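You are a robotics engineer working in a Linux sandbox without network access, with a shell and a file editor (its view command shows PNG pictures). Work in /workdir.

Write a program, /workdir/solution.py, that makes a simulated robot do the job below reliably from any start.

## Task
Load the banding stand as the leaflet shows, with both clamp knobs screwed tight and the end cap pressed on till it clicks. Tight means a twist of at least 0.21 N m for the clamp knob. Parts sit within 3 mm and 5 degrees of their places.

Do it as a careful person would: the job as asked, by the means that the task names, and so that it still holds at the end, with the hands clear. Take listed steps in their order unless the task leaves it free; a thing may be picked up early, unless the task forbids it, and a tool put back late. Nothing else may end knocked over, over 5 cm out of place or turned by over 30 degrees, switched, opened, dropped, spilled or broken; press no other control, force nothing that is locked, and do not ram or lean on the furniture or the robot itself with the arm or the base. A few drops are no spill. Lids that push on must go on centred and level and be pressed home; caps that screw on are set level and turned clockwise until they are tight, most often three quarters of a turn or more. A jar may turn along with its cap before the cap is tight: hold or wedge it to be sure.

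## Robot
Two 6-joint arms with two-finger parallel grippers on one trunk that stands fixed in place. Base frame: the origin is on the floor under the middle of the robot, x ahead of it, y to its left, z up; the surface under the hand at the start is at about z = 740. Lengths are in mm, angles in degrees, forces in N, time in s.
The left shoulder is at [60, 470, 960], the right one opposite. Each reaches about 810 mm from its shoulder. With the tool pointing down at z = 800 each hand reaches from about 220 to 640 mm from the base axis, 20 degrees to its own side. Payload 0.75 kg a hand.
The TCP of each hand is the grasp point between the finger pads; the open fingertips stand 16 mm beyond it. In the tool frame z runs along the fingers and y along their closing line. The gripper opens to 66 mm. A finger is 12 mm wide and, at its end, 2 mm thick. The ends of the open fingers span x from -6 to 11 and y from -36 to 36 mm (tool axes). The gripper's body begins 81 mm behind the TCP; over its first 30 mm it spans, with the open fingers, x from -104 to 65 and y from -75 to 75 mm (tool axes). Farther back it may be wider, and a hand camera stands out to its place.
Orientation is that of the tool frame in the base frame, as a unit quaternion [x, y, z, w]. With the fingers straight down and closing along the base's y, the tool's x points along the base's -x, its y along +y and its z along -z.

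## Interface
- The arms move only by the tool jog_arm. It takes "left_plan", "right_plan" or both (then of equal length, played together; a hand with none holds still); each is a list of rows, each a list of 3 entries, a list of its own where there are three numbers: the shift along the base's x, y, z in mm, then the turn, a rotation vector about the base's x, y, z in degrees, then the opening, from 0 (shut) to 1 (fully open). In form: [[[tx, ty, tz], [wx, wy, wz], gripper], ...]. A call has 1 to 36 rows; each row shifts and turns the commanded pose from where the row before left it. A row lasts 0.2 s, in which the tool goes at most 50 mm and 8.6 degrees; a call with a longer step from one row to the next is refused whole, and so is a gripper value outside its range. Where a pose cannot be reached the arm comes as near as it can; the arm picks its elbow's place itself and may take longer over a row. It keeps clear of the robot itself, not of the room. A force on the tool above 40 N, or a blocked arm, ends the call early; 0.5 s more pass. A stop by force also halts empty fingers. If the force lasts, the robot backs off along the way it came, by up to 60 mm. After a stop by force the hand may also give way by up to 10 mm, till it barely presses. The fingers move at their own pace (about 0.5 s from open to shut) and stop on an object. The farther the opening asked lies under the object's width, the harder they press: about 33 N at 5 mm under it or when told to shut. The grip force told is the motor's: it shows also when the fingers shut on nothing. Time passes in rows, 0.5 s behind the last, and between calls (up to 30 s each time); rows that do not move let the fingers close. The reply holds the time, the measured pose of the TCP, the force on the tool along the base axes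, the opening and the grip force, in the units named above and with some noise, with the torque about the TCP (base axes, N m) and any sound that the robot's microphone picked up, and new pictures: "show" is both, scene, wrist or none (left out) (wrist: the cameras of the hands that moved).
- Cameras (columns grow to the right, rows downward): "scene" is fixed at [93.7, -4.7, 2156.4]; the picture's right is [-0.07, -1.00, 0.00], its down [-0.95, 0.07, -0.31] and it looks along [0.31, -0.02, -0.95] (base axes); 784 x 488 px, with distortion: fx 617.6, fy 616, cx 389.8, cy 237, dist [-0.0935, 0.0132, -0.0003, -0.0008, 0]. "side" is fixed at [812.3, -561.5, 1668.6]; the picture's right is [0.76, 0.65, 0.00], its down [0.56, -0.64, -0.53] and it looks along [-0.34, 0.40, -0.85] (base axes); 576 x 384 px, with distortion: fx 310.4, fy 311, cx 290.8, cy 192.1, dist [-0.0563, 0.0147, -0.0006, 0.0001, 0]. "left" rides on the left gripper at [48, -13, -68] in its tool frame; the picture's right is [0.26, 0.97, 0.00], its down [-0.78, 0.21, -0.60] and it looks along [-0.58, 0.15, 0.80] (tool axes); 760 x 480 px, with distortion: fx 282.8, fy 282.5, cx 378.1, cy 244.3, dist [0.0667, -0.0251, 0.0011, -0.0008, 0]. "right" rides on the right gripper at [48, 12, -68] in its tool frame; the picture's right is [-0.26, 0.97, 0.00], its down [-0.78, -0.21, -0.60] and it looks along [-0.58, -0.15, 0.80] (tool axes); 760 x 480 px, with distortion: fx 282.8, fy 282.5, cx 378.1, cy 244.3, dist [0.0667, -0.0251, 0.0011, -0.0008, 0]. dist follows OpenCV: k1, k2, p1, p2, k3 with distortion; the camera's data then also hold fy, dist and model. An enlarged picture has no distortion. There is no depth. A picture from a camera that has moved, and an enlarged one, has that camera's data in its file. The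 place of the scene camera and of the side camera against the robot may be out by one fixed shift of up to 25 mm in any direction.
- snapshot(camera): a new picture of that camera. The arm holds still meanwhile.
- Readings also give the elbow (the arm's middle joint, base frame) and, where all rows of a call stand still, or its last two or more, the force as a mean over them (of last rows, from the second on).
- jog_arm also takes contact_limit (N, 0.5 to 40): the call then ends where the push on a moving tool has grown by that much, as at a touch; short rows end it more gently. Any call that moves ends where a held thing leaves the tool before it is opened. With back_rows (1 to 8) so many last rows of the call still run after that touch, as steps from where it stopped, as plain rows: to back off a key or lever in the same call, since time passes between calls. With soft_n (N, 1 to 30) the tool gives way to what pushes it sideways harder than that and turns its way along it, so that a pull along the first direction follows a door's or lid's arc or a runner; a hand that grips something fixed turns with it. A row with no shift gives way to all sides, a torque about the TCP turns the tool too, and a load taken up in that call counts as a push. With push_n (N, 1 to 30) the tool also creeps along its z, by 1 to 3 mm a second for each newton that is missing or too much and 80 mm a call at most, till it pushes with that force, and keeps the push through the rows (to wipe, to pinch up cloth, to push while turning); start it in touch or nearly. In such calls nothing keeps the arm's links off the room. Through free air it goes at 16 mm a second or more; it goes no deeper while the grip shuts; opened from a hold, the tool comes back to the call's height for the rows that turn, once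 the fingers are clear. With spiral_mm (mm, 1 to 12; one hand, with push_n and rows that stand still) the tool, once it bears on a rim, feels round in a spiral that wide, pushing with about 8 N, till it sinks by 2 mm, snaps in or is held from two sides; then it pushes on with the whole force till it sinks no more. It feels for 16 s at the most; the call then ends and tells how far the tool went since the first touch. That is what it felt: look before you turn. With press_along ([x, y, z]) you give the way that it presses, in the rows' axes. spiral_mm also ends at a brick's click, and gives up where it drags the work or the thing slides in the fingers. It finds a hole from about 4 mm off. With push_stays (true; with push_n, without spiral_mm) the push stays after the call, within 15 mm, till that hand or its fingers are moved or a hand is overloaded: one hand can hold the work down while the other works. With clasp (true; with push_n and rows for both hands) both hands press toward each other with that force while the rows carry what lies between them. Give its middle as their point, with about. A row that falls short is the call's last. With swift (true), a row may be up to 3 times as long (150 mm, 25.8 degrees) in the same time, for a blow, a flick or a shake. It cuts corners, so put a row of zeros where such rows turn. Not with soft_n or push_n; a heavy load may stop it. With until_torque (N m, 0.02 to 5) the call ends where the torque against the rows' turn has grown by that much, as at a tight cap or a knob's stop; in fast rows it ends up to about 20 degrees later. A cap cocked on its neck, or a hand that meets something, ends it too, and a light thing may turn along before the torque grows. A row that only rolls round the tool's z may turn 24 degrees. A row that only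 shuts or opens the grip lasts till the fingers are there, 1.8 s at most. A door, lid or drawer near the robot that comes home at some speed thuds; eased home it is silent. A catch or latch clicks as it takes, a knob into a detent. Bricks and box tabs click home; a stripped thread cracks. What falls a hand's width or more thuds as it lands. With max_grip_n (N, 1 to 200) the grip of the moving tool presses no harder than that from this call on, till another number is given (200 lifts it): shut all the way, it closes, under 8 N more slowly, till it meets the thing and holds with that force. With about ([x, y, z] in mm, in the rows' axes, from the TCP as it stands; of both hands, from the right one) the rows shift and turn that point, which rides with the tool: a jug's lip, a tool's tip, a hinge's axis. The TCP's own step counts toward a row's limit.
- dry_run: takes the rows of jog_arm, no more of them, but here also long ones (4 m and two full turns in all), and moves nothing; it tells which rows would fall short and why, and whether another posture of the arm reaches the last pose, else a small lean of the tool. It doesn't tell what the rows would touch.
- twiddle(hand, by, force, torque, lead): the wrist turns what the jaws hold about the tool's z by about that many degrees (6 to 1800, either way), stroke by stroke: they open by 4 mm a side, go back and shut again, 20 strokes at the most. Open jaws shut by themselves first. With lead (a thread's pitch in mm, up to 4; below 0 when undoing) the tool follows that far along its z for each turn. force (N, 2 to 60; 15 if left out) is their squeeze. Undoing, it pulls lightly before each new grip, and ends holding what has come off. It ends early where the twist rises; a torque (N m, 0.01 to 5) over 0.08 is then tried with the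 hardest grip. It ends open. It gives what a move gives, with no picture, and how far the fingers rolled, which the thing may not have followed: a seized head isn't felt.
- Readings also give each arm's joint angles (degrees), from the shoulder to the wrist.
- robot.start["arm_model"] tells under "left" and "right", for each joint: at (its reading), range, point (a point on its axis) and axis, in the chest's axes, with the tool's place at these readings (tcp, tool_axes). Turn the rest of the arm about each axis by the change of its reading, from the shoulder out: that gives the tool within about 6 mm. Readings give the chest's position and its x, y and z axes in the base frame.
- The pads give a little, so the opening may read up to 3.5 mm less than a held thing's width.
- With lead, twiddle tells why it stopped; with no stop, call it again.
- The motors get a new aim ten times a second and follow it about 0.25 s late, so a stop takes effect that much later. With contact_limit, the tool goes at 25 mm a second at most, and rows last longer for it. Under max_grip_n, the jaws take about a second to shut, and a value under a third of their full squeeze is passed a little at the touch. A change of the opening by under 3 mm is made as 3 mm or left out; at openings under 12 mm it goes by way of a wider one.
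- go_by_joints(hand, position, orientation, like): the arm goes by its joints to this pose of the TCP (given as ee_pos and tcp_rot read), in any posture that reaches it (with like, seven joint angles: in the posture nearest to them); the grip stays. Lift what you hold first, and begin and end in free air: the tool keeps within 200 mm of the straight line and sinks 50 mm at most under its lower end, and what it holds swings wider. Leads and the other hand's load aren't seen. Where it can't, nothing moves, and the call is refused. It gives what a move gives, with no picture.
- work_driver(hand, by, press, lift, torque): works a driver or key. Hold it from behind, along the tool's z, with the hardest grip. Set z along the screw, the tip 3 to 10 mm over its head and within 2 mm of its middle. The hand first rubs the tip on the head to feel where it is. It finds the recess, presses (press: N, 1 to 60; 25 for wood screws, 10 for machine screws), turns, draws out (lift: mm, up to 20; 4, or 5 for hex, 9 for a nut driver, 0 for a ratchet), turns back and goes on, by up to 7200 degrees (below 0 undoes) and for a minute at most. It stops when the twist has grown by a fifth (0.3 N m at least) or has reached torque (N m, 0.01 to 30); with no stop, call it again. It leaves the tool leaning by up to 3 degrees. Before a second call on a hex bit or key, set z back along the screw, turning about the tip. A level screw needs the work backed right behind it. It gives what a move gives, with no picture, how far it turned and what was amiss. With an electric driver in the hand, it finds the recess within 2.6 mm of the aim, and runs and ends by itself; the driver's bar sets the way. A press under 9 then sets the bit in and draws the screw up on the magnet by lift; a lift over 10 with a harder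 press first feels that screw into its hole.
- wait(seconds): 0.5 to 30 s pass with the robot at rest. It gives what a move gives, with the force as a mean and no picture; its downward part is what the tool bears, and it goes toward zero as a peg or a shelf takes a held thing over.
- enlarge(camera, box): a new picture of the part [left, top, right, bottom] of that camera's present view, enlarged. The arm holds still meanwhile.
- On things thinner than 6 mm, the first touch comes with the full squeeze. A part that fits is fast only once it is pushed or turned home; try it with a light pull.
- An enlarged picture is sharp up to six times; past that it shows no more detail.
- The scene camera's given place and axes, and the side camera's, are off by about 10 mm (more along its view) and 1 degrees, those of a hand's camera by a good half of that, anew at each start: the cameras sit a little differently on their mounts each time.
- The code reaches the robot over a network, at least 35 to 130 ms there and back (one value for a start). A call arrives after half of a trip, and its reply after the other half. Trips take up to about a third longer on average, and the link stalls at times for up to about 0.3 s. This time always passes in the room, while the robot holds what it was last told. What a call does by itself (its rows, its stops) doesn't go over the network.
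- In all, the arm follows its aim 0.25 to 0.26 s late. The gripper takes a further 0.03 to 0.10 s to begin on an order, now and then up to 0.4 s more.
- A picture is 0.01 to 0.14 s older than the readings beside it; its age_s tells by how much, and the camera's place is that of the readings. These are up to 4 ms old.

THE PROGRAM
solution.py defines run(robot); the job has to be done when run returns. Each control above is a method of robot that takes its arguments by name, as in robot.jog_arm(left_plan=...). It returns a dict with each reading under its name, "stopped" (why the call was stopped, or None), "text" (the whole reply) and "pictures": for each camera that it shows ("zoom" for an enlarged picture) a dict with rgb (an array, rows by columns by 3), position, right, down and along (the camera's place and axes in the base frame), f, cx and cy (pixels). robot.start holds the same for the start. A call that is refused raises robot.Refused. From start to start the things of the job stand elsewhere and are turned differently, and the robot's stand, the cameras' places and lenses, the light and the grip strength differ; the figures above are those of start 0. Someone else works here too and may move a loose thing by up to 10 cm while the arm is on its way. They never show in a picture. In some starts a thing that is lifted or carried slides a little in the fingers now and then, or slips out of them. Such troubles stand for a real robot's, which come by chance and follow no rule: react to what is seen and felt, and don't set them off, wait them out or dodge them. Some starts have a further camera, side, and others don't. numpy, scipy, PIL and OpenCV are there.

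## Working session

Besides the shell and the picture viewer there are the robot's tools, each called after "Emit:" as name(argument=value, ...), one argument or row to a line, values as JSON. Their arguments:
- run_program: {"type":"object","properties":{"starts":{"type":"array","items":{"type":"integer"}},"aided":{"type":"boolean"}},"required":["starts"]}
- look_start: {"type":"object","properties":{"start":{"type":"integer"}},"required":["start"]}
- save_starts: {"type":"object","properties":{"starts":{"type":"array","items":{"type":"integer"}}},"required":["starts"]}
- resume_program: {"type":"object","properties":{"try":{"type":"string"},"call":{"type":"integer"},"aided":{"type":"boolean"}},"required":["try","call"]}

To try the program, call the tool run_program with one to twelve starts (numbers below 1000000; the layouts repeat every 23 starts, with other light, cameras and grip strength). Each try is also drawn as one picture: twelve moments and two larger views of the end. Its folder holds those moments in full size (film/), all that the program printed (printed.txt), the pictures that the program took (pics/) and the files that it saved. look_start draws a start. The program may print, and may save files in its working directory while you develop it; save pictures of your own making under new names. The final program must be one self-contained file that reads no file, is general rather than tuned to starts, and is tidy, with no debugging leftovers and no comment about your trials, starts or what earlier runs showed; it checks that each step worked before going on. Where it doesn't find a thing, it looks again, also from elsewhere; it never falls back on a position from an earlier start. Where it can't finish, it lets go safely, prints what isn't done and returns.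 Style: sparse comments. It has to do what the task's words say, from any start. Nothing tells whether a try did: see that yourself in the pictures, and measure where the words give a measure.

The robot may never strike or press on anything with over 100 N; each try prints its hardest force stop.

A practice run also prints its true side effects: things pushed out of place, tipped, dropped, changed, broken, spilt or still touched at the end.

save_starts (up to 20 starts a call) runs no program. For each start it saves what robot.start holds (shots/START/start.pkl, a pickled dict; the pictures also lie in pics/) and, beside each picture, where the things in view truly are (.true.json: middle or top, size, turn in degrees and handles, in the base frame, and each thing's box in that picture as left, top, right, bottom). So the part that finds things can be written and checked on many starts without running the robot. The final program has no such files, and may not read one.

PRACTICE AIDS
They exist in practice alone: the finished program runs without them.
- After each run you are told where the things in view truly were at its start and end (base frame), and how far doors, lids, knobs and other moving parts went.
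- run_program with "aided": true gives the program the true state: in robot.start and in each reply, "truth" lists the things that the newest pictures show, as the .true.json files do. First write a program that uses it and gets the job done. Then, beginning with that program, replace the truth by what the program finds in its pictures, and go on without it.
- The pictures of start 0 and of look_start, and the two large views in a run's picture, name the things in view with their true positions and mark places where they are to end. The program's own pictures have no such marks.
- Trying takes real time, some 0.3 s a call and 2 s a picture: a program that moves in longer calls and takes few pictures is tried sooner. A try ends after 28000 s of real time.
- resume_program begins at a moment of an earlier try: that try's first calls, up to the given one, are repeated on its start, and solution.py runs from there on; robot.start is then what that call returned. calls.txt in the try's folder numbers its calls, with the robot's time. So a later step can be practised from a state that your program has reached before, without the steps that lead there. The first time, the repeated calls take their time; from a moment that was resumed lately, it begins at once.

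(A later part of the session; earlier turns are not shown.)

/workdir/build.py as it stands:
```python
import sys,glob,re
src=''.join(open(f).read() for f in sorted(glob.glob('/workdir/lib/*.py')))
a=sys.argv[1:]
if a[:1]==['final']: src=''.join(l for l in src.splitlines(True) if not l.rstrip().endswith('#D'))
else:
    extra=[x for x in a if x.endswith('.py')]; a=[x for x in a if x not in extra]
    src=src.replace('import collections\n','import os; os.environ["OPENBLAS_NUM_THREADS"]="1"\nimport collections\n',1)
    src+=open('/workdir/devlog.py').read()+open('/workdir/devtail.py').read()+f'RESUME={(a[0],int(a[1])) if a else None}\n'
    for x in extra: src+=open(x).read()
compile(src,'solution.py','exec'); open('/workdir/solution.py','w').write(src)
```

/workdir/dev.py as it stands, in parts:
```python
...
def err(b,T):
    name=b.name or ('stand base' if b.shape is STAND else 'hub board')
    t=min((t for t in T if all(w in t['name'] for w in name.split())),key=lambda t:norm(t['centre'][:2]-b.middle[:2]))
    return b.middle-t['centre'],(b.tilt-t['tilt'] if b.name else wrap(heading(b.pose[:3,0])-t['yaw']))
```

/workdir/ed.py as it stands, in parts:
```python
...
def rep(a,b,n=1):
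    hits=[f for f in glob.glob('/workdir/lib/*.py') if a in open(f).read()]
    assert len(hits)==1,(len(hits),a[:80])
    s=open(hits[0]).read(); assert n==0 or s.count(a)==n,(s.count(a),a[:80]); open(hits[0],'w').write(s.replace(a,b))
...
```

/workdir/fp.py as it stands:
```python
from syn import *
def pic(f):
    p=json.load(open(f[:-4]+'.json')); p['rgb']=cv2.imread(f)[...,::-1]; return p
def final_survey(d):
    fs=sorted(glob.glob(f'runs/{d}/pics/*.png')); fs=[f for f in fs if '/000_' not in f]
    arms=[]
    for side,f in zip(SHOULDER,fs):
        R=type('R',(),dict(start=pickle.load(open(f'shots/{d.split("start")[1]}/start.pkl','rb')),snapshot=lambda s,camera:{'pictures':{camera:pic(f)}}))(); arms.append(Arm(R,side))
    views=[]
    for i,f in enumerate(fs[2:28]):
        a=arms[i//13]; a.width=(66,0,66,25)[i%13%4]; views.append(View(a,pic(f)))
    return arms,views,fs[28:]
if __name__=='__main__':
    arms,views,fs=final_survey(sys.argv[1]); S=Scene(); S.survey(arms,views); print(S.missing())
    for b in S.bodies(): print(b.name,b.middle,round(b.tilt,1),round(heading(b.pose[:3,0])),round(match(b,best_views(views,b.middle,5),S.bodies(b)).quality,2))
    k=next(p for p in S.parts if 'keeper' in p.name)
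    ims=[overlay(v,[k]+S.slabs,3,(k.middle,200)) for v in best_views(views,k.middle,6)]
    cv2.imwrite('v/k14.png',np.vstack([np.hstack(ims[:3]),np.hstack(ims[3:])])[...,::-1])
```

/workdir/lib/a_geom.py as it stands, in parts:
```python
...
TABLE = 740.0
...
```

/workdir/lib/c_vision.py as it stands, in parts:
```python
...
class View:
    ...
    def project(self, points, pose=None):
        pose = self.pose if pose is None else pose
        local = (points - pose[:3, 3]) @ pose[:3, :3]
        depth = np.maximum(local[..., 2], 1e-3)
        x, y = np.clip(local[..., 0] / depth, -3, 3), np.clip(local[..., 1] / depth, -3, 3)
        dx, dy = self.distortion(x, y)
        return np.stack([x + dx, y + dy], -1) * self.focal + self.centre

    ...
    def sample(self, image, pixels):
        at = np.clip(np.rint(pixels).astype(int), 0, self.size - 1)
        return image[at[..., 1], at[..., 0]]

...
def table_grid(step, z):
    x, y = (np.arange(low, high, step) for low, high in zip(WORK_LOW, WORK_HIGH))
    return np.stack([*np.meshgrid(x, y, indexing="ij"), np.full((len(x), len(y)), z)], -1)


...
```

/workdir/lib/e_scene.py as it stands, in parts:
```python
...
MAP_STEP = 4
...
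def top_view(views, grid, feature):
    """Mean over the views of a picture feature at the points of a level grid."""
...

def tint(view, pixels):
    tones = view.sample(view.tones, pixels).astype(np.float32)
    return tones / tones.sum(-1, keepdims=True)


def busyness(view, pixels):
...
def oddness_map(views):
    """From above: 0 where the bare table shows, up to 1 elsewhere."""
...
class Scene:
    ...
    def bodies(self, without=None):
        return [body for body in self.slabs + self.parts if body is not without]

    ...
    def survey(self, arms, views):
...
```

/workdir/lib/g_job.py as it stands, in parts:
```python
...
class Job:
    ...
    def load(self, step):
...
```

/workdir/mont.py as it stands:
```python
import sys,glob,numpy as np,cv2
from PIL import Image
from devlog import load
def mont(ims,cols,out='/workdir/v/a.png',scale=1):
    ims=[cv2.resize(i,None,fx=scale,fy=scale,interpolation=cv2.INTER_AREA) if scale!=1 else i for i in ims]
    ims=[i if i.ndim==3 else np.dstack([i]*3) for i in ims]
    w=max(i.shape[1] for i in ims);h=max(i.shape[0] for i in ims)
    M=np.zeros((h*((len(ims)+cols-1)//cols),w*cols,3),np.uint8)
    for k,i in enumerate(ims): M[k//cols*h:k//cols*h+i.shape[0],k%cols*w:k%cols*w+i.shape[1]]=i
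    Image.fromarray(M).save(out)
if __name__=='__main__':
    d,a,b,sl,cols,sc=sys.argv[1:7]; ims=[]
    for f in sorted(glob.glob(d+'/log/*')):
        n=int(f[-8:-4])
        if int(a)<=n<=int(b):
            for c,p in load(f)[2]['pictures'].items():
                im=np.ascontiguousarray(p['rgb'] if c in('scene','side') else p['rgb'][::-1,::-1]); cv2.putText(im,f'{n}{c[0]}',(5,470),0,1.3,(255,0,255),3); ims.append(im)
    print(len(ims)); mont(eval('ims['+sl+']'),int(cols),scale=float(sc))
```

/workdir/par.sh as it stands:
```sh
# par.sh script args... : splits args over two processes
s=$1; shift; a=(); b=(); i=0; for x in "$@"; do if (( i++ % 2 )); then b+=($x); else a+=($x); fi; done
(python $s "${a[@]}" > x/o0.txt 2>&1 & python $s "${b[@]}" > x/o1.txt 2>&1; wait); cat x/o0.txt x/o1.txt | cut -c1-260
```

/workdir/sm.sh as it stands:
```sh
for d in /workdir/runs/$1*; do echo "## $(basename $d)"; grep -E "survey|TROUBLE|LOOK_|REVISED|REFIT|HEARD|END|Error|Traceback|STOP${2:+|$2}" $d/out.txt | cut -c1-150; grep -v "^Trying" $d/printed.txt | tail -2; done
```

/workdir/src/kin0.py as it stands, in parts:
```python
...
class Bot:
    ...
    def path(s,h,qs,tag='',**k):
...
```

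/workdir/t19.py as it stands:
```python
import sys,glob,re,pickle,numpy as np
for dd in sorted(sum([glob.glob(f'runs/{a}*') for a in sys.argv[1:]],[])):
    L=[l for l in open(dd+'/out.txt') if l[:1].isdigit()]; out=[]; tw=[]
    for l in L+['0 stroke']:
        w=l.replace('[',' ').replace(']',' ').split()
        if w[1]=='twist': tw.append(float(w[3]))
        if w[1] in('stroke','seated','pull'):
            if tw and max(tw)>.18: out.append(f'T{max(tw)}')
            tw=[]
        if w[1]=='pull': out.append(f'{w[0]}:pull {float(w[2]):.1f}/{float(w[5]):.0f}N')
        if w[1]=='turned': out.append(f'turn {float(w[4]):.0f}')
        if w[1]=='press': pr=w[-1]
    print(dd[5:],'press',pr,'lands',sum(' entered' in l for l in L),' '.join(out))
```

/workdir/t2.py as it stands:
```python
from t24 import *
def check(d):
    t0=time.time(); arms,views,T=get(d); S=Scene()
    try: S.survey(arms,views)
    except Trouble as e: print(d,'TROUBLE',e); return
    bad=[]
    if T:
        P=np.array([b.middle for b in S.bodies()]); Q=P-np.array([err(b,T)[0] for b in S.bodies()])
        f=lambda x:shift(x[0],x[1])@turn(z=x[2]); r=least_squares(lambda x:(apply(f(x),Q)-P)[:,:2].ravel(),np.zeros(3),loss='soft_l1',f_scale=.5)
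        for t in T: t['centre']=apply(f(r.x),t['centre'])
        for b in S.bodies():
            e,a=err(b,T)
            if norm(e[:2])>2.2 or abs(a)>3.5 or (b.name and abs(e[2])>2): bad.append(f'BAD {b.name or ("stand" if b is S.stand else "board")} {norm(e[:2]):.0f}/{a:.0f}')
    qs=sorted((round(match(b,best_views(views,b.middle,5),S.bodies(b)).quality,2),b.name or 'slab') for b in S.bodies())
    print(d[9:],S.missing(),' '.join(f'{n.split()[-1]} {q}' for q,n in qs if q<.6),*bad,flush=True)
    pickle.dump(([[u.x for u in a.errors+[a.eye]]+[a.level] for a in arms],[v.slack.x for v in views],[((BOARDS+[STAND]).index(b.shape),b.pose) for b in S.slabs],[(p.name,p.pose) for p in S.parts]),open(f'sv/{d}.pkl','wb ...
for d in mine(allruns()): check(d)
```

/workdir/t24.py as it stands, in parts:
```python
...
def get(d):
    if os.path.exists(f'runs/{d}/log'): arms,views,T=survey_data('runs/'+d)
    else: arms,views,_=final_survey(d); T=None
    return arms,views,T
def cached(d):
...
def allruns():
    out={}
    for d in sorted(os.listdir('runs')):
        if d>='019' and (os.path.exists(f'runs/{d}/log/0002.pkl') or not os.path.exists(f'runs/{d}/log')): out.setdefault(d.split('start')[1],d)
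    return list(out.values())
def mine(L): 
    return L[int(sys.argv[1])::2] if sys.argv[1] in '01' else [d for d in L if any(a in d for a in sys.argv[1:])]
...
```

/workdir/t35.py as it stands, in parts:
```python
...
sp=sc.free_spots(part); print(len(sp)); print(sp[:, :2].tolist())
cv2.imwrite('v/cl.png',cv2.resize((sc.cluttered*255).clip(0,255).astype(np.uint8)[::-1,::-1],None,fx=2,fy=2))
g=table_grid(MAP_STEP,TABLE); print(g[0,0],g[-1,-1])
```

```bash
cd /workdir && cat > t36.py <<'E'
from t24 import *
def maps(views):
    grid, usual = table_grid(MAP_STEP, TABLE + 9), {}
    for view in views:
        pixels = view.project(grid[10:-15:4, 45:-45:4])
        usual.setdefault(view.arm, []).append(tint(view, pixels)[view.sample(view.clear_area, pixels)])
    for arm, tints in usual.items():
        tints = np.vstack(tints)
        usual[arm] = np.median(tints[tints[:, 1] >= np.median(tints[:, 1])], 0)
    g=top_view(views,grid,lambda v,p:(tint(v,p)-usual[v.arm])@np.array([-1,2,-1])/6**.5)
    w=top_view(views,grid,lambda v,p:(tint(v,p)-usual[v.arm])@np.array([1,0,-1])/2**.5)
    b=top_view(views,table_grid(MAP_STEP, TABLE + 9),busyness)
    rgb=np.dstack([top_view(views,grid,lambda v,p:(v.sample(v.tones,p)[...,c]/3000.)**2-12) for c in (2,1,0)])
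    return g,w,b,rgb,oddness_map(views),[u@np.array([-1,2,-1])/6**.5 for u in usual.values()]
for d in mine(allruns()):
    if not os.path.exists(f'sv/{d}.pkl'): continue
    arms,views,S=cached(d); m=maps(views); pickle.dump(m,open(f'sv/{d}.map','wb')); print(d,np.round(np.array(m[-1])*1000),flush=True)
E
time bash par.sh t36.py 0 1 | tr '\n' ';'
```

```text
019_start0 [19. 17.];019_start2 [19. 18.];019_start5 [18. 19.];019_start7 [20. 20.];021_start10 [17. 22.];021_start4 [19. 20.];022_start23 [20. 19.];022_start26 [17. 18.];022_start29 [19. 19.];022_start32 [23. 22.];023_start24 [20. 18.];023_start31 [15. 18.];023_start46 [19. 20.];028_start12 [18. 18.];028_start14 [20. 18.];034_start2307 [21. 20.];034_start2326 [21. 22.];034_start2346 [17. 17.];034_start2392 [17. 20.];034_start2400 [19. 19.];034_start2417 [18. 19.];019_start1 [19. 19.];019_start3 [16. 16.];019_start6 [16. 17.];019_start8 [22. 20.];021_start11 [20. 20.];021_start9 [20. 22.];022_start25 [19. 19.];022_start28 [14. 16.];022_start30 [19. 19.];022_start33 [16. 18.];023_start27 [20. 21.];023_start34 [19. 18.];023_start48 [15. 15.];028_start13 [17. 19.];034_start2306 [17. 20.];034_start2313 [17. 19.];034_start2337 [21. 20.];034_start2372 [20. 20.];034_start2397 [21. 20.];034_start2404 [16. 18.];
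real	0m53.117s
user	1m36.049s
sys	0m2.877s
```

```bash
cd /workdir && cat > t37.py <<'E'
from dev import *
rows=[]
for d in sys.argv[1:]:
    f=glob.glob(f'sv/*start{d}.map')[0]; g,w,b,rgb,odd,u=pickle.load(open(f,'rb'))
    G=lambda x:np.repeat((x*255).clip(0,255).astype(np.uint8)[...,None],3,2)
    rows.append(np.hstack([x[::-1,::-1] for x in ((rgb*110/np.median(rgb)).clip(0,255).astype(np.uint8),G(odd),G(np.abs(g)/.015),G(np.abs(w)/.03))]))
cv2.imwrite('v/cl.png',np.vstack(rows))
E
python t37.py 2307 2313 2326 2337 2346 2397 2400 2417 28 48
```

```text
(no output)
```

View /workdir/v/cl.png

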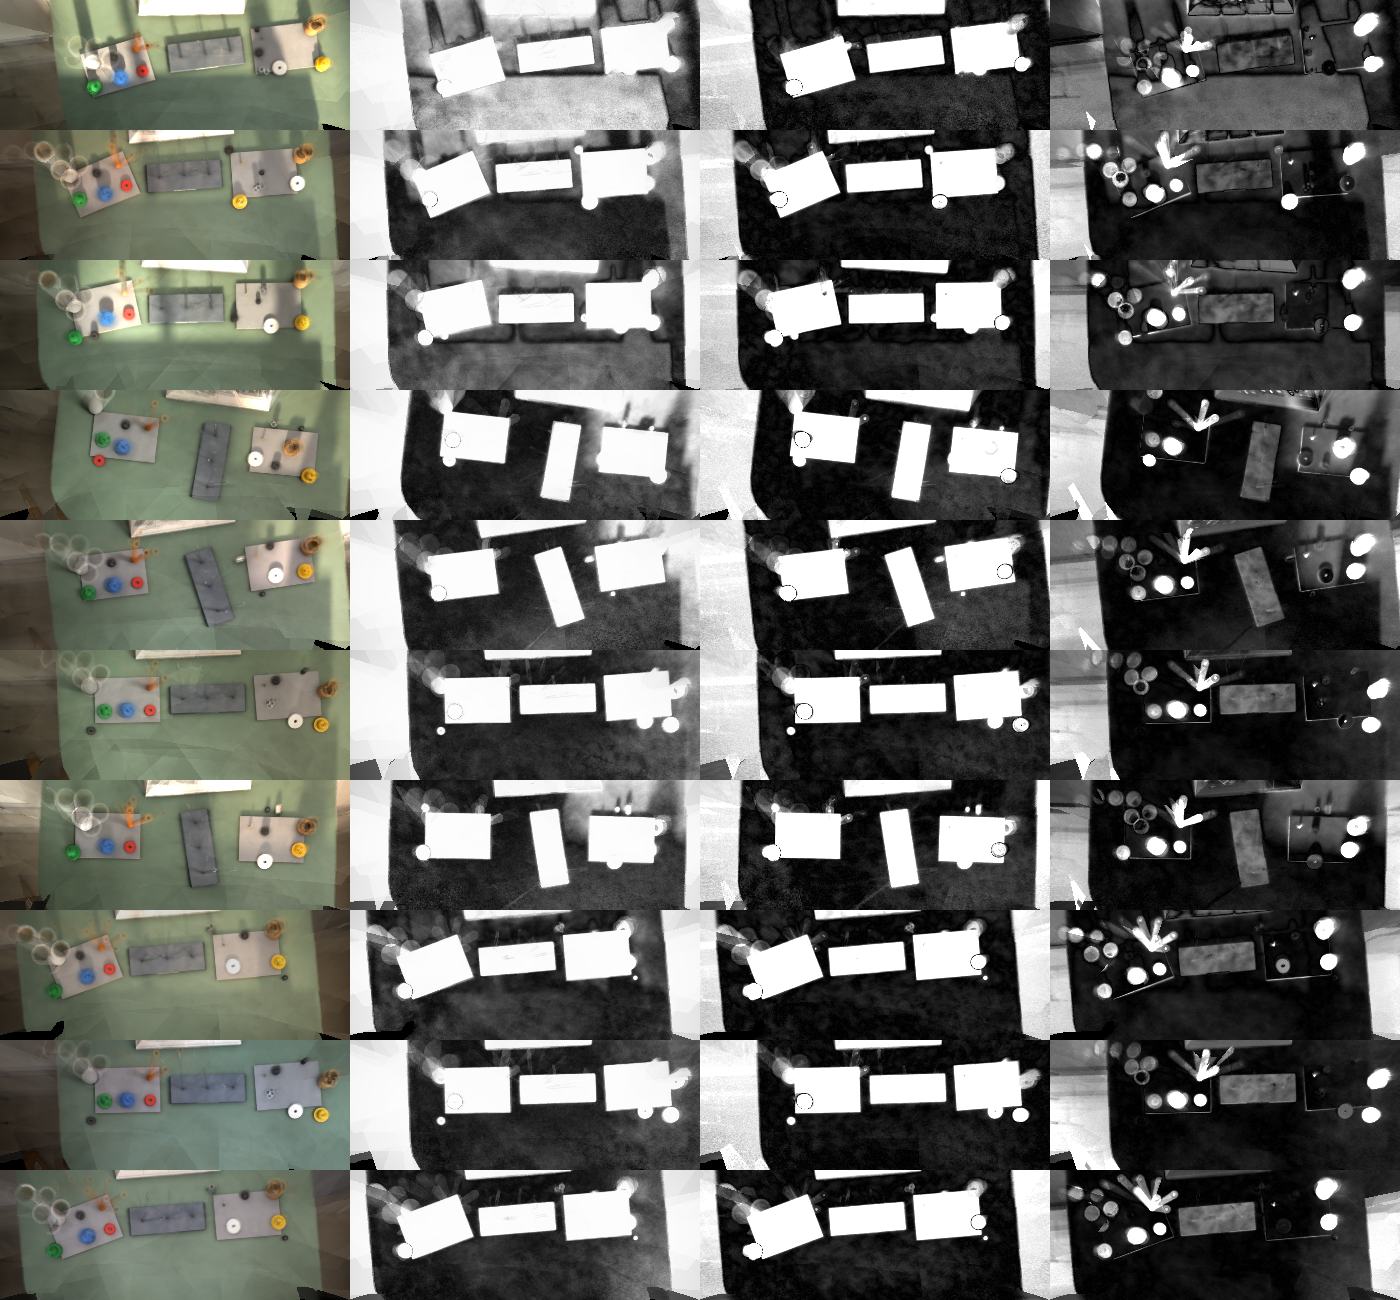

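```bash
cd /workdir && cat ed.py && cat > x/e97.py <<'E'
from ed import *
rep('e_scene','''def tint(view, pixels):
    tones = view.sample(view.tones, pixels).astype(np.float32)
    return tones / tones.sum(-1, keepdims=True)
''','''def tint(view, pixels):
    """How green and how warm a colour is; warmth counts little, as it differs between sun and shade."""
    tones = view.sample(view.tones, pixels).astype(np.float32)
    return tones / tones.sum(-1, keepdims=True) @ np.array([[-0.41, 0.82, -0.41], [0.18, 0, -0.18]]).T
''')
rep('e_scene','tints[tints[:, 1] >= np.median(tints[:, 1])]','tints[tints[:, 0] >= np.median(tints[:, 0])]')
E
PYTHONPATH=. python x/e97.py; grep -n "tint(" lib/*.py | cut -c1-140; python build.py; time timeout 570 bash par.sh t2.py start23 start24
```

```text
import glob
def rep(a,b,n=1):
    hits=[f for f in glob.glob('/workdir/lib/*.py') if a in open(f).read()]
    assert len(hits)==1,(len(hits),a[:80])
    s=open(hits[0]).read(); assert n==0 or s.count(a)==n,(s.count(a),a[:80]); open(hits[0],'w').write(s.replace(a,b))
def between(a,z,b):
    hits=[f for f in glob.glob('/workdir/lib/*.py') if a in open(f).read()]
    assert len(hits)==1,(len(hits),a[:80])
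    s=open(hits[0]).read(); assert s.count(a)==1,a; i=s.index(a); j=s.index(z,i+1) if z else len(s); open(hits[0],'w').write(s[:i]+b+s[j:])
lib/e_scene.py:20:def tint(view, pixels):
lib/e_scene.py:44:        usual.setdefault(view.arm, []).append(tint(view, pixels)[view.sample(view.clear_area, pixels)])
lib/e_scene.py:48:    return top_view(views, grid, lambda v, p: np.minimum(np.linalg.norm(tint(v, p) - usual[v.arm], axis=-1) / 0.015, 1))
23 []  BAD board 1/-179
2306 [] 
2307 [] knob 0.52 BAD board 0/-179
2313 []  BAD board 0/-180
2326 [] 
2337 []  BAD board 1/179 BAD guide roller 3/0 BAD film reel 3/-0
2346 [] sleeve 0.54 BAD board 1/-179
2372 [] 
2392 [] sleeve 0.59 BAD board 1/-179
2397 [] 
24 []  BAD board 1/180
2400 [] sleeve 0.52 BAD board 1/180
2404 []  BAD paper roll 3/-1
2417 [] Traceback (most recent call last):
  File "/workdir/x/e97.py", line 2, in <module>
    rep('e_scene','''def tint(view, pixels):
    ~~~^^^^^^^^^^^^^^^^^^^^^^^^^^^^^^^^^^^^^
        tones = view.sample(view.tones, pixels).astype(np.float32)
        ^^^^^^^^^^^^^^^^^^^^^^^^^^^^^^^^^^^^^^^^^^^^^^^^^^^^^^^^^^
    ...<4 lines>...
        return tones / tones.sum(-1, keepdims=True) @ np.array([[-0.41, 0.82, -0.41], [0.18, 0, -0.18]]).T
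        ^^^^^^^^^^^^^^^^^^^^^^^^^^^^^^^^^^^^^^^^^^^^^^^^^^^^^^^^^^^^^^^^^^^^^^^^^^^^^^^^^^^^^^^^^^^^^^^^^^
    ''')
    ^^^^
  File "/workdir/ed.py", line 4, in rep
    assert len(hits)==1,(len(hits),a[:80])
           ^^^^^^^^^^^^
AssertionError: (0, 'e_scene')

real	3m49.491s
user	5m25.286s
sys	0m2.008s
```

```bash
cd /workdir && sed -i "s/rep('e_scene',/rep(/" x/e97.py && PYTHONPATH=. python x/e97.py && python build.py; time timeout 575 bash par.sh t2.py 0 1
```

```text
0 [] sleeve 0.57
2 [] 
5 [] 
7 []  BAD board 1/-179
10 [] sleeve 0.55 BAD paper roll 2/-1
4 [] 
23 []  BAD board 1/-179
26 []  BAD board 1/-180
29 [] 
32 ['spacer sleeve'] 
24 []  BAD board 1/180
31 [] sleeve 0.56 BAD board 1/180
46 [] 
12 [] 
14 [] 
2307 [] knob 0.53 BAD board 0/-179
2326 [] 
2346 [] sleeve 0.54 BAD board 1/-179
2392 [] sleeve 0.59 BAD board 1/-179
2400 [] sleeve 0.52 BAD board 1/180
2417 [] 
1 []  BAD board 1/180
3 [] 
6 [] 
8 []  BAD board 1/180
11 [] 
9 [] sleeve 0.51
25 [] 
28 [] 
30 [] 
33 ['spacer sleeve'] 
27 [] 
34 [] roll 0.55 BAD board 7/-0 BAD stand 2/1 BAD brake disc 7/0 BAD blue hub 6/0 BAD green hub 5/-0 BAD guide roller 9/0 BAD film reel 9/0 BAD clamp knob 8/0
48 [] 
13 [] 
2306 [] 
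2313 []  BAD board 0/-180
2337 []  BAD board 1/179 BAD guide roller 3/0 BAD film reel 3/-0
2372 [] 
2397 [] 
2404 []  BAD paper roll 3/-1
real	8m19.085s
user	15m13.405s
sys	0m4.770s
```

```bash
cd /workdir && cat > t38.py <<'E'
from t24 import *
import dev
def old(view,pixels):
    t=view.sample(view.tones, pixels).astype(np.float32); return (t/t.sum(-1,keepdims=True))[...,[1,0,2]]
if sys.argv[1]=='old': dev.tint=old
arms,views,T=get('023_start34'); S=Scene(); S.survey(arms,views)
print(sys.argv[1],[(b.name[:8],err(b,T)[0].round(0).tolist()) for b in S.bodies()]); print([a.offset.x for a in arms])
E
bash par.sh t38.py old new; cat x/o0.txt x/o1.txt; head -20 dev.py; grep -n "start34" -r x/*.txt | head -3
```

```text
old [('', [3.0, 2.0, -5.0]), ('', [-8.0, -5.0, -5.0]), ('', [0.0, 3.0, -59.0]), ('brake di', [-9.0, -4.0, -0.0]), ('yellow h', [4.0, 2.0, 1.0]), ('blue hub', [-7.0, -5.0, -0.0]), ('green hu', [-7.0, -4.0, -1.0]), ('guide ro', [-8.0, -6.0, 0.0]), ('film ree', [
[array([-1.26,  0.57, -0.31,  1.43,  2.17,  2.09]), array([ 0.01,  0.28, -0.37,  1.44, -0.53, -4.34])]
new [('', [3.0, 2.0, -5.0]), ('', [-8.0, -5.0, -5.0]), ('', [0.0, 3.0, -59.0]), ('brake di', [-9.0, -4.0, -0.0]), ('yellow h', [4.0, 2.0, 1.0]), ('blue hub', [-7.0, -5.0, -0.0]), ('green hu', [-7.0, -4.0, -1.0]), ('guide ro', [-8.0, -6.0, 0.0]), ('film ree', [
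[array([-1.26,  0.57, -0.31,  1.43,  2.17,  2.09]), array([ 0.01,  0.28, -0.37,  1.44, -0.53, -4.34])]
old [('', [3.0, 2.0, -5.0]), ('', [-8.0, -5.0, -5.0]), ('', [0.0, 3.0, -59.0]), ('brake di', [-9.0, -4.0, -0.0]), ('yellow h', [4.0, 2.0, 1.0]), ('blue hub', [-7.0, -5.0, -0.0]), ('green hu', [-7.0, -4.0, -1.0]), ('guide ro', [-8.0, -6.0, 0.0]), ('film ree', [-7.0, -5.0, 0.0]), ('keeper d', [4.0, 2.0, 0.0]), ('clamp kn', [-8.0, -5.0, 0.0]), ('end cap', [4.0, 3.0, 0.0]), ('spacer s', [3.0, 3.0, 0.0]), ('clamp kn', [3.0, 3.0, 0.0]), ('paper ro', [5.0, 3.0, -0.0])]
[array([-1.26,  0.57, -0.31,  1.43,  2.17,  2.09]), array([ 0.01,  0.28, -0.37,  1.44, -0.53, -4.34])]
new [('', [3.0, 2.0, -5.0]), ('', [-8.0, -5.0, -5.0]), ('', [0.0, 3.0, -59.0]), ('brake di', [-9.0, -4.0, -0.0]), ('yellow h', [4.0, 2.0, 1.0]), ('blue hub', [-7.0, -5.0, -0.0]), ('green hu', [-7.0, -4.0, -1.0]), ('guide ro', [-8.0, -6.0, 0.0]), ('film ree', [-7.0, -5.0, 0.0]), ('keeper d', [4.0, 2.0, 0.0]), ('clamp kn', [-8.0, -5.0, 0.0]), ('end cap', [4.0, 3.0, 0.0]), ('spacer s', [3.0, 3.0, 0.0]), ('clamp kn', [3.0, 3.0, 0.0]), ('paper ro', [5.0, 3.0, -0.0])]
[array([-1.26,  0.57, -0.31,  1.43,  2.17,  2.09]), array([ 0.01,  0.28, -0.37,  1.44, -0.53, -4.34])]
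import glob,json,time,sys,os
os.environ['OMP_NUM_THREADS']=os.environ['OPENBLAS_NUM_THREADS']='1'
for _f in sorted(glob.glob('/workdir/lib/*.py')): exec(compile(open(_f).read(),_f,'exec'))
from devlog import *
exec(open("/workdir/devtail.py").read())
from mont import mont
cv2.setNumThreads(1)
np.set_printoptions(precision=2,suppress=True,linewidth=200)
def rgb_of(v): return ((v.tones/3000.)**2-12).clip(0,255).astype(np.uint8)
def overlay(v,bodies,k=1,crop=None,others=None,gamma=.75):
    im=cv2.resize((255*(rgb_of(v)/255)**gamma).astype(np.uint8),None,fx=k,fy=k,interpolation=cv2.INTER_CUBIC)
    for b in bodies:
        for u in Sighting(v,b,bodies if others is None else others).pixels: cv2.circle(im,tuple(np.rint((u+.5)*k-.5).astype(int)),1 if k>1 else 0,(255,0,255),-1)
    if crop is not None:
        u=(v.project(crop[0])*k).astype(int); w=crop[1]; im=cv2.getRectSubPix(im,(2*w,2*w),tuple(map(float,u)))
    return np.ascontiguousarray(im[::-1,::-1])
def survey_data(d,last=56):
    R=Replay(d); arms={h:Arm(R,h) for h in SHOULDER}; views=[]; T={}
    for n in range(3,last):
        nm,k,r=load(f'{d}/log/{n:04d}.pkl')
```

Emit:
run_program(
  starts=[2307,2348,2360,2403,2313,2397,2417,2404],
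  aided=true,
)

```text
start 2307: the program ran to its end; ended at 1210 s after 705 calls; force stops 0; side effects: none; picture: runs/036_start2307/film.png
truly, at the start (base frame, mm): stand base middle [532.0, -124.0, 813.0], turned -83.0 degrees; brake disc middle [466.0, 129.0, 752.0], turned -74.0 degrees; yellow hub middle [491.0, -587.0, 759.0], turned 62.0 degrees; bundling film reel middle [502.0, 327.0, 798.0], turned -74.0 degrees; blue hub middle [441.0, 215.0, 760.0], turned -74.0 degrees; guide roller middle [552.0, 154.0, 798.0], turned -74.0 degrees; spacer sleeve middle [461.0, -347.0, 763.0], turned -114.0 degrees; green hub middle [404.0, 320.0, 764.0], turned -139.0 degrees; paper band roll middle [633.0, -544.0, 763.0], turned -80.0 degrees; keeper disc middle [476.0, -417.0, 752.0], turned -161.0 degrees; clamp knob middle [527.0, 241.0, 755.0], turned 106.0 degrees; clamp knob middle [536.0, -336.0, 755.0], turned -130.0 degrees; end cap middle [628.0, -329.0, 755.0], turned 48.0 degrees; hub board middle [484.0, 228.0, 753.0], turned -74.0 degrees; hub board middle [559.0, -443.0, 753.0], turned -83.0 degrees
truly, at the end (base frame, mm): stand base middle [532.0, -124.0, 813.0], turned -84.0 degrees; brake disc middle [520.0, -24.0, 758.0], turned 177.0 degrees; yellow hub middle [520.0, -24.0, 774.0], turned 177.0 degrees; bundling film reel middle [521.0, -24.0, 820.0], turned -3.0 degrees; blue hub middle [521.0, -24.0, 866.0], turned -174.0 degrees; guide roller middle [531.0, -124.0, 804.0], turned -119.0 degrees; spacer sleeve middle [542.0, -223.0, 769.0], turned 165.0 degrees; green hub middle [543.0, -223.0, 800.0], turned 131.0 degrees; paper band roll middle [542.0, -223.0, 807.0], turned -58.0 degrees; keeper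 disc middle [543.0, -223.0, 826.0], turned 169.0 degrees; clamp knob middle [520.0, -24.0, 885.0], turned -96.0 degrees; clamp knob middle [543.0, -223.0, 837.0], turned 56.0 degrees; end cap middle [532.0, -124.0, 862.0], turned 9.0 degrees; hub board middle [484.0, 228.0, 753.0], turned -74.0 degrees; hub board middle [559.0, -443.0, 753.0], turned -84.0 degrees
The stand is loaded, the end cap has clicked and both knobs are tight.

start 2348: the program ran to its end; ended at 1223 s after 747 calls; force stops 0; side effects: none; picture: runs/036_start2348/film.png
truly, at the start (base frame, mm): stand base middle [550.0, 31.0, 813.0], turned -85.0 degrees; brake disc middle [509.0, 260.0, 752.0], turned -69.0 degrees; yellow hub middle [537.0, -412.0, 760.0], turned 61.0 degrees; bundling film reel middle [553.0, 466.0, 798.0], turned -15.0 degrees; blue hub middle [477.0, 344.0, 760.0], turned -69.0 degrees; guide roller middle [593.0, 292.0, 798.0], turned -69.0 degrees; spacer sleeve middle [663.0, -147.0, 755.0], turned -33.0 degrees; green hub middle [422.0, 479.0, 761.0], turned -155.0 degrees; paper band roll middle [656.0, -393.0, 763.0], turned -141.0 degrees; keeper disc middle [520.0, -232.0, 752.0], turned 129.0 degrees; clamp knob middle [561.0, 376.0, 755.0], turned 111.0 degrees; clamp knob middle [642.0, -278.0, 755.0], turned 116.0 degrees; end cap middle [475.0, -441.0, 747.0], turned -85.0 degrees; hub board middle [519.0, 360.0, 753.0], turned -69.0 degrees; hub board middle [568.0, -289.0, 753.0], turned -85.0 degrees
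truly, at the end (base frame, mm): stand base middle [549.0, 30.0, 813.0], turned -86.0 degrees; brake disc middle [542.0, 130.0, 758.0], turned -132.0 degrees; yellow hub middle [541.0, 130.0, 774.0], turned -171.0 degrees; bundling film reel middle [541.0, 130.0, 820.0], turned -56.0 degrees; blue hub middle [541.0, 130.0, 866.0], turned -130.0 degrees; guide roller middle [549.0, 30.0, 804.0], turned -99.0 degrees; spacer sleeve middle [556.0, -69.0, 769.0], turned -27.0 degrees; green hub middle [556.0, -69.0, 800.0], turned 173.0 degrees; paper band roll middle [555.0, -70.0, 807.0], turned -122.0 degrees; keeper disc middle [557.0, -69.0, 826.0], turned 168.0 degrees; clamp knob middle [541.0, 130.0, 885.0], turned -51.0 degrees; clamp knob middle [556.0, -70.0, 837.0], turned 43.0 degrees; end cap middle [549.0, 30.0, 862.0], turned 75.0 degrees; hub board middle [519.0, 360.0, 753.0], turned -69.0 degrees
The stand is loaded, the end cap has clicked and both knobs are tight.

start 2360: the program ran to its end; ended at 1093 s after 632 calls; force stops 0; side effects: none; picture: runs/036_start2360/film.png
truly, at the start (base frame, mm): stand base middle [464.0, -149.0, 813.0], turned -10.0 degrees; brake disc middle [468.0, 298.0, 749.0], turned 90.0 degrees; yellow hub middle [397.0, -533.0, 760.0], turned 28.0 degrees; bundling film reel middle [688.0, 316.0, 794.0], turned -125.0 degrees; blue hub middle [518.0, 202.0, 760.0], turned -96.0 degrees; guide roller middle [598.0, 103.0, 798.0], turned -96.0 degrees; spacer sleeve middle [604.0, -401.0, 755.0], turned 87.0 degrees; green hub middle [549.0, 284.0, 764.0], turned -165.0 degrees; paper band roll middle [507.0, -466.0, 763.0], turned 141.0 degrees; keeper disc middle [467.0, -323.0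, 752.0], turned 24.0 degrees; clamp knob middle [607.0, 192.0, 755.0], turned 84.0 degrees; clamp knob middle [439.0, -403.0, 755.0], turned -69.0 degrees; end cap middle [588.0, -511.0, 747.0], turned 23.0 degrees; hub board middle [493.0, -439.0, 753.0], turned -96.0 degrees
truly, at the end (base frame, mm): stand base middle [463.0, -149.0, 813.0], turned -10.0 degrees; brake disc middle [365.0, -132.0, 758.0], turned -141.0 degrees; yellow hub middle [365.0, -132.0, 774.0], turned -62.0 degrees; bundling film reel middle [366.0, -132.0, 820.0], turned 174.0 degrees; blue hub middle [365.0, -132.0, 866.0], turned 164.0 degrees; guide roller middle [464.0, -149.0, 804.0], turned -157.0 degrees; spacer sleeve middle [562.0, -167.0, 769.0], turned 127.0 degrees; green hub middle [562.0, -167.0, 800.0], turned 127.0 degrees; paper band roll middle [563.0, -167.0, 807.0], turned 150.0 degrees; keeper disc middle [562.0, -167.0, 826.0], turned 63.0 degrees; clamp knob middle [365.0, -131.0, 885.0], turned -84.0 degrees; clamp knob middle [562.0, -167.0, 837.0], turned -171.0 degrees; end cap middle [463.0, -149.0, 862.0], turned 90.0 degrees; hub board middle [493.0, -439.0, 753.0], turned -96.0 degrees
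The stand is loaded, the end cap has clicked and both knobs are tight.

start 2403: the program ran to its end; ended at 1362 s after 826 calls; force stops 0; side effects: none; picture: runs/036_start2403/film.png
truly, at the start (base frame, mm): stand base middle [518.0, -158.0, 813.0], turned -178.0 degrees; brake disc middle [562.0, 160.0, 752.0], turned -83.0 degrees; yellow hub middle [455.0, -515.0, 760.0], turned -10.0 degrees; bundling film reel middle [666.0, 348.0, 798.0], turned 69.0 degrees; blue hub middle [550.0, 250.0, 760.0], turned -83.0 degrees; guide roller middle [651.0, 172.0, 798.0], turned -83.0 degrees; spacer sleeve middle [607.0, -369.0, 763.0], turned 83.0 degrees; green hub middle [489.0, 375.0, 763.0], turned -76.0 degrees; paper band roll middle [612.0, -521.0, 763.0], turned -113.0 degrees; keeper disc middle [519.0, -359.0, 752.0], turned 111.0 degrees; clamp knob middle [640.0, 261.0, 755.0], turned 97.0 degrees; clamp knob middle [633.0, -309.0, 755.0], turned 83.0 degrees; end cap middle [600.0, -435.0, 755.0], turned -130.0 degrees; hub board middle [543.0, -414.0, 753.0], turned -93.0 degrees; hub board middle [595.0, 255.0, 753.0], turned -83.0 degrees
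truly, at the end (base frame, mm): stand base middle [517.0, -158.0, 813.0], turned -178.0 degrees; brake disc middle [618.0, -154.0, 758.0], turned 165.0 degrees; yellow hub middle [617.0, -154.0, 774.0], turned -34.0 degrees; bundling film reel middle [617.0, -154.0, 820.0], turned 0.0 degrees; blue hub middle [617.0, -154.0, 866.0], turned -77.0 degrees; guide roller middle [518.0, -158.0, 804.0], turned -138.0 degrees; spacer sleeve middle [418.0, -162.0, 769.0], turned -49.0 degrees; green hub middle [417.0, -162.0, 800.0], turned 97.0 degrees; paper band roll middle [416.0, -162.0, 807.0], turned -3.0 degrees; keeper disc middle [418.0, -162.0, 826.0], turned 142.0 degrees; clamp knob middle [617.0, -154.0, 885.0], turned -123.0 degrees; clamp knob middle [417.0, -162.0, 837.0], turned 11.0 degrees; end cap middle [517.0, -158.0, 862.0], turned -59.0 degrees; hub board middle [543.0, -414.0, 753.0], turned -93.0 degrees
Trying again: the spacer sleeve slipped out of the fingers.
Trying again: the blue hub slipped out of the fingers.
The stand is loaded, the end cap has clicked and both knobs are tight.

start 2313: the program ran to its end; ended at 1201 s after 750 calls; force stops 0; side effects: none; picture: runs/036_start2313/film.png
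truly, at the start (base frame, mm): stand base middle [560.0, -43.0, 813.0], turned -86.0 degrees; brake disc middle [523.0, 187.0, 752.0], turned -67.0 degrees; yellow hub middle [455.0, -264.0, 757.0], turned -63.0 degrees; bundling film reel middle [566.0, 411.0, 798.0], turned -145.0 degrees; blue hub middle [489.0, 270.0, 760.0], turned -67.0 degrees; guide roller middle [606.0, 222.0, 798.0], turned -67.0 degrees; spacer sleeve middle [511.0, -337.0, 763.0], turned -53.0 degrees; green hub middle [471.0, 373.0, 764.0], turned -99.0 degrees; paper band roll middle [634.0, -507.0, 760.0], turned 99.0 degrees; keeper disc middle [526.0, -492.0, 752.0], turned -35.0 degrees; clamp knob middle [572.0, 305.0, 755.0], turned 113.0 degrees; clamp knob middle [661.0, -223.0, 749.0], turned -33.0 degrees; end cap middle [570.0, -353.0, 755.0], turned -105.0 degrees; hub board middle [570.0, -363.0, 753.0], turned -86.0 degrees; hub board middle [530.0, 288.0, 753.0], turned -67.0 degrees
truly, at the end (base frame, mm): stand base middle [559.0, -44.0, 813.0], turned -87.0 degrees; yellow hub middle [553.0, 56.0, 774.0], turned 93.0 degrees; bundling film reel middle [553.0, 55.0, 820.0], turned 154.0 degrees; blue hub middle [552.0, 56.0, 866.0], turned -117.0 degrees; guide roller middle [558.0, -44.0, 804.0], turned 171.0 degrees; spacer sleeve middle [565.0, -143.0, 769.0], turned -15.0 degrees; green hub middle [564.0, -143.0, 800.0], turned -151.0 degrees; paper band roll middle [563.0, -143.0, 807.0], turned -151.0 degrees; keeper disc middle [565.0, -144.0, 826.0], turned -26.0 degrees; clamp knob middle [553.0, 56.0, 885.0], turned -7.0 degrees; clamp knob middle [565.0, -144.0, 837.0], turned -130.0 degrees; end cap middle [559.0, -44.0, 862.0], turned -43.0 degrees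; hub board middle [530.0, 288.0, 753.0], turned -67.0 degrees; hub board middle [570.0, -363.0, 753.0], turned -86.0 degrees
The stand is loaded, the end cap has clicked and both knobs are tight.

start 2397: the program ran to its end; ended at 1273 s after 728 calls; force stops 0; side effects: none; picture: runs/036_start2397/film.png
truly, at the start (base frame, mm): stand base middle [554.0, -129.0, 813.0], turned -87.0 degrees; brake disc middle [503.0, 100.0, 752.0], turned -88.0 degrees; yellow hub middle [456.0, -583.0, 752.0], turned -117.0 degrees; bundling film reel middle [595.0, 348.0, 794.0], turned 69.0 degrees; blue hub middle [500.0, 190.0, 760.0], turned -88.0 degrees; guide roller middle [593.0, 104.0, 798.0], turned -88.0 degrees; spacer sleeve middle [536.0, -380.0, 763.0], turned 52.0 degrees; green hub middle [497.0, 280.0, 764.0], turned -88.0 degrees; paper band roll middle [589.0, -594.0, 760.0], turned -161.0 degrees; keeper disc middle [469.0, -478.0, 749.0], turned -69.0 degrees; clamp knob middle [419.0, 334.0, 747.0], turned 175.0 degrees; clamp knob middle [626.0, -399.0, 755.0], turned -105.0 degrees; end cap middle [665.0, -507.0, 755.0], turned 75.0 degrees; hub board middle [572.0, -448.0, 753.0], turned -85.0 degrees
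truly, at the end (base frame, mm): stand base middle [553.0, -129.0, 813.0], turned -88.0 degrees; brake disc middle [549.0, -28.0, 758.0], turned -128.0 degrees; yellow hub middle [549.0, -29.0, 774.0], turned -153.0 degrees; bundling film reel middle [549.0, -29.0, 820.0], turned -51.0 degrees; blue hub middle [549.0, -29.0, 866.0], turned 173.0 degrees; guide roller middle [553.0, -128.0, 804.0], turned -141.0 degrees; spacer sleeve middle [557.0, -229.0, 769.0], turned 53.0 degrees; green hub middle [558.0, -229.0, 800.0], turned -147.0 degrees; paper band roll middle [558.0, -230.0, 807.0], turned -71.0 degrees; keeper disc middle [558.0, -228.0, 826.0], turned -62.0 degrees; clamp knob middle [549.0, -29.0, 885.0], turned -36.0 degrees; clamp knob middle [558.0, -229.0, 837.0], turned 138.0 degrees; end cap middle [553.0, -129.0, 862.0], turned -174.0 degrees; hub board middle [572.0, -448.0, 753.0], turned -85.0 degrees
Trying again: the keeper disc is not where it was.
The stand is loaded, the end cap has clicked and both knobs are tight.

start 2417: the program ran to its end; ended at 1257 s after 753 calls; force stops 0; side effects: none; picture: runs/036_start2417/film.png
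truly, at the start (base frame, mm): stand base middle [550.0, 31.0, 813.0], turned -85.0 degrees; brake disc middle [509.0, 260.0, 752.0], turned -69.0 degrees; yellow hub middle [537.0, -412.0, 760.0], turned 61.0 degrees; bundling film reel middle [553.0, 466.0, 798.0], turned -15.0 degrees; blue hub middle [477.0, 344.0, 760.0], turned -69.0 degrees; guide roller middle [593.0, 292.0, 798.0], turned -69.0 degrees; spacer sleeve middle [663.0, -147.0, 755.0], turned -33.0 degrees; green hub middle [422.0, 479.0, 761.0], turned -155.0 degrees; paper band roll middle [656.0, -393.0, 763.0], turned -141.0 degrees; keeper disc middle [520.0, -232.0, 752.0], turned 129.0 degrees; clamp knob middle [561.0, 376.0, 755.0], turned 111.0 degrees; clamp knob middle [642.0, -278.0, 755.0], turned 116.0 degrees; end cap middle [475.0, -441.0, 747.0], turned -85.0 degrees; hub board middle [568.0, -289.0, 753.0], turned -85.0 degrees; hub board middle [519.0, 360.0, 753.0], turned -69.0 degrees
truly, at the end (base frame, mm): stand base middle [550.0, 30.0, 813.0], turned -85.0 degrees; brake disc middle [541.0, 129.0, 758.0], turned -130.0 degrees; yellow hub middle [541.0, 130.0, 774.0], turned -170.0 degrees; bundling film reel middle [541.0, 130.0, 820.0], turned -66.0 degrees; blue hub middle [541.0, 130.0, 866.0], turned -129.0 degrees; guide roller middle [550.0, 30.0, 804.0], turned -99.0 degrees; spacer sleeve middle [559.0, -69.0, 769.0], turned -26.0 degrees; paper band roll middle [558.0, -69.0, 807.0], turned -122.0 degrees; keeper disc middle [558.0, -69.0, 826.0], turned 170.0 degrees; clamp knob middle [541.0, 130.0, 885.0], turned -20.0 degrees; clamp knob middle [559.0, -69.0, 837.0], turned 41.0 degrees; end cap middle [550.0, 30.0, 862.0], turned 85.0 degrees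; hub board middle [519.0, 360.0, 753.0], turned -69.0 degrees
The stand is loaded, the end cap has clicked and both knobs are tight.

start 2404: the program ran to its end; ended at 1330 s after 818 calls; force stops 0; side effects: none; picture: runs/036_start2404/film.png
truly, at the start (base frame, mm): stand base middle [576.0, -102.0, 813.0], turned -91.0 degrees; brake disc middle [526.0, 129.0, 752.0], turned -91.0 degrees; yellow hub middle [604.0, -474.0, 760.0], turned -177.0 degrees; bundling film reel middle [638.0, 370.0, 794.0], turned 164.0 degrees; blue hub middle [528.0, 219.0, 760.0], turned -91.0 degrees; guide roller middle [616.0, 128.0, 798.0], turned -91.0 degrees; spacer sleeve middle [575.0, -411.0, 763.0], turned -69.0 degrees; green hub middle [480.0, 369.0, 761.0], turned -101.0 degrees; paper band roll middle [656.0, -568.0, 760.0], turned 117.0 degrees; keeper disc middle [469.0, -398.0, 752.0], turned 165.0 degrees; clamp knob middle [504.0, 294.0, 755.0], turned -151.0 degrees; clamp knob middle [645.0, -393.0, 755.0], turned -110.0 degrees; end cap middle [571.0, -281.0, 747.0], turned 113.0 degrees; hub board middle [559.0, -421.0, 753.0], turned -91.0 degrees; hub board middle [573.0, 218.0, 753.0], turned -91.0 degrees
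truly, at the end (base frame, mm): stand base middle [574.0, -102.0, 813.0], turned -91.0 degrees; brake disc middle [576.0, -1.0, 758.0], turned 176.0 degrees; yellow hub middle [576.0, -2.0, 774.0], turned -84.0 degrees; bundling film reel middle [576.0, -2.0, 820.0], turned 64.0 degrees; blue hub middle [576.0, -2.0, 866.0], turned 169.0 degrees; guide roller middle [574.0, -101.0, 804.0], turned -162.0 degrees; spacer sleeve middle [572.0, -201.0, 769.0], turned -38.0 degrees; green hub middle [572.0, -201.0, 800.0], turned -120.0 degrees; paper band roll middle [571.0, -201.0, 807.0], turned -164.0 degrees; keeper disc middle [572.0, -202.0, 826.0], turned 45.0 degrees; clamp knob middle [576.0, -2.0, 885.0], turned -6.0 degrees; clamp knob middle [572.0, -201.0, 837.0], turned 113.0 degrees; end cap middle [574.0, -102.0, 862.0], turned 54.0 degrees; hub board middle [559.0, -421.0, 753.0], turned -91.0 degrees
Trying again: the spacer sleeve is not where it was.
The stand is loaded, the end cap has clicked and both knobs are tight.
```

```bash
cd /workdir && bash sm.sh 036 | grep -v -E "HEARD|survey \[\]|The stand is" | cut -c1-150; python t19.py 036 2>&1 | cut -c1-170 | tail -20; cp -r lib old/lib_036
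```

```text
## 036_start2307
705 END t 1210.1 cpu 79
## 036_start2313
750 END t 1200.8 cpu 75
## 036_start2348
747 END t 1222.8 cpu 76
## 036_start2360
632 END t 1092.8 cpu 75
## 036_start2397
268 TROUBLE the keeper disc is not where it was
275 LOOK_FOR keeper disc 230 3 0.84 (array([ 402.7, -405.2,  744.1]), 0)
281 LOOK_FOR keeper disc 130 3 0.87 (array([ 402.9, -405.2,  744.6]), 0)
728 END t 1272.6 cpu 74
## 036_start2403
66 STOP stopped in row 6 (right hand): the held thing left the tool; the commanded pose is now the measured 
66 TROUBLE the spacer sleeve slipped out of the fingers
75 LOOK_FOR spacer sleeve 230 3 0.74 (array([ 519.5, -231.3,  751.2]), 91)
81 LOOK_FOR spacer sleeve 130 3 0.86 (array([ 519.5, -231.2,  751.9]), 91)
332 STOP stopped in row 5 (left hand): the held thing left the tool; the commanded pose is now the measured o
332 TROUBLE the blue hub slipped out of the fingers
341 LOOK_FOR blue hub 230 3 0.84 (array([475.8, 135.2, 752.2]), 180)
347 LOOK_FOR blue hub 130 3 0.69 (array([475.5, 135. , 752.4]), 180)
368 LOOK_FOR blue hub 230 3 0.75 (array([389.7, 177.8, 752.3]), 0)
374 LOOK_FOR blue hub 130 3 0.7 (array([389.6, 177.8, 752.5]), 0)
826 END t 1362.2 cpu 95
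## 036_start2404
61 TROUBLE the spacer sleeve is not where it was
68 LOOK_FOR spacer sleeve 230 3 1.04 (array([ 559.1, -353.7,  763. ]), 0)
74 LOOK_FOR spacer sleeve 130 3 1.01 (array([ 558.9, -353.8,  763.3]), 0)
818 END t 1329.8 cpu 81
## 036_start2417
753 END t 1256.9 cpu 72
036_start2307 press 20. lands 12 turn -135 348:pull 4.6/-18N T0.47 turn -45 502:pull 4.9/-5N T0.45
036_start2313 press 13.6 lands 12 turn -10 365:pull 4.7/-8N T0.48 turn -35 545:pull 4.8/-9N T0.46
036_start2348 press 19.8 lands 12 turn -55 358:pull 4.8/-9N T0.46 turn -54 604:pull 4.9/-8N T0.46
036_start2360 press 15.6 lands 12 turn -90 347:pull 5.0/-4N T0.24 T0.45 turn -50 525:pull 4.8/-4N T0.45
036_start2397 press 14.1 lands 12 turn -115 371:pull 4.6/-10N T0.46 turn -45 509:pull 4.9/2N T0.52
036_start2403 press 23.2 lands 12 turn -130 459:pull 5.0/-8N T0.43 turn -55 613:pull 4.8/-10N T0.41
036_start2404 press 13.2 lands 13 turn -125 380:pull 4.5/-3N T0.46 529:pull 0.3/-3N 530:pull 1.8/-3N 531:pull 1.4/-1N turn -30 541:pull 4.9/-8N T0.32 T0.47
036_start2417 press 20.1 lands 12 turn -61 362:pull 4.7/-8N T0.5 turn -85 600:pull 4.8/-12N T0.42
```

```bash
cd /workdir && python lint.py 2>&1 | grep -v -E "unused local|Replay|persistent|said|unused tr|unused sys|experiment"; python build.py final; awk 'length>120' solution.py; wc solution.py; grep -n -E "log\(|checkpoint|truth|pickle|open\(|#D" solution.py; python -c "import ast;ast.parse(open('solution.py').read())"; head -30 solution.py; cp solution.py old/final_037.py
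```

```text
    quality, length = np.average([(s.support(by_colour and body.shape.extent < 20), s.length) for s in seen], 0, weights)
 2037 11771 97635 solution.py
677:        shade = cv2.GaussianBlur(np.log(view.tones.mean(2, dtype=np.float32)), (0, 0), 2.5)
"""Loads the banding stand as its leaflet shows. Lengths are in mm, angles in degrees."""
import collections
import copy
import functools
import itertools
import math

import cv2
import numpy as np
from scipy.optimize import least_squares
from scipy.spatial import ConvexHull
from scipy.spatial.transform import Rotation

DEG = math.pi / 180
UP = np.array([0.0, 0.0, 1.0])
TABLE = 740.0


class Trouble(Exception):
    """A move did not work out."""


class Astray(Trouble):
    """The table is not as the robot remembers it."""


class Lost(Trouble):
    """A part cannot be found."""
```

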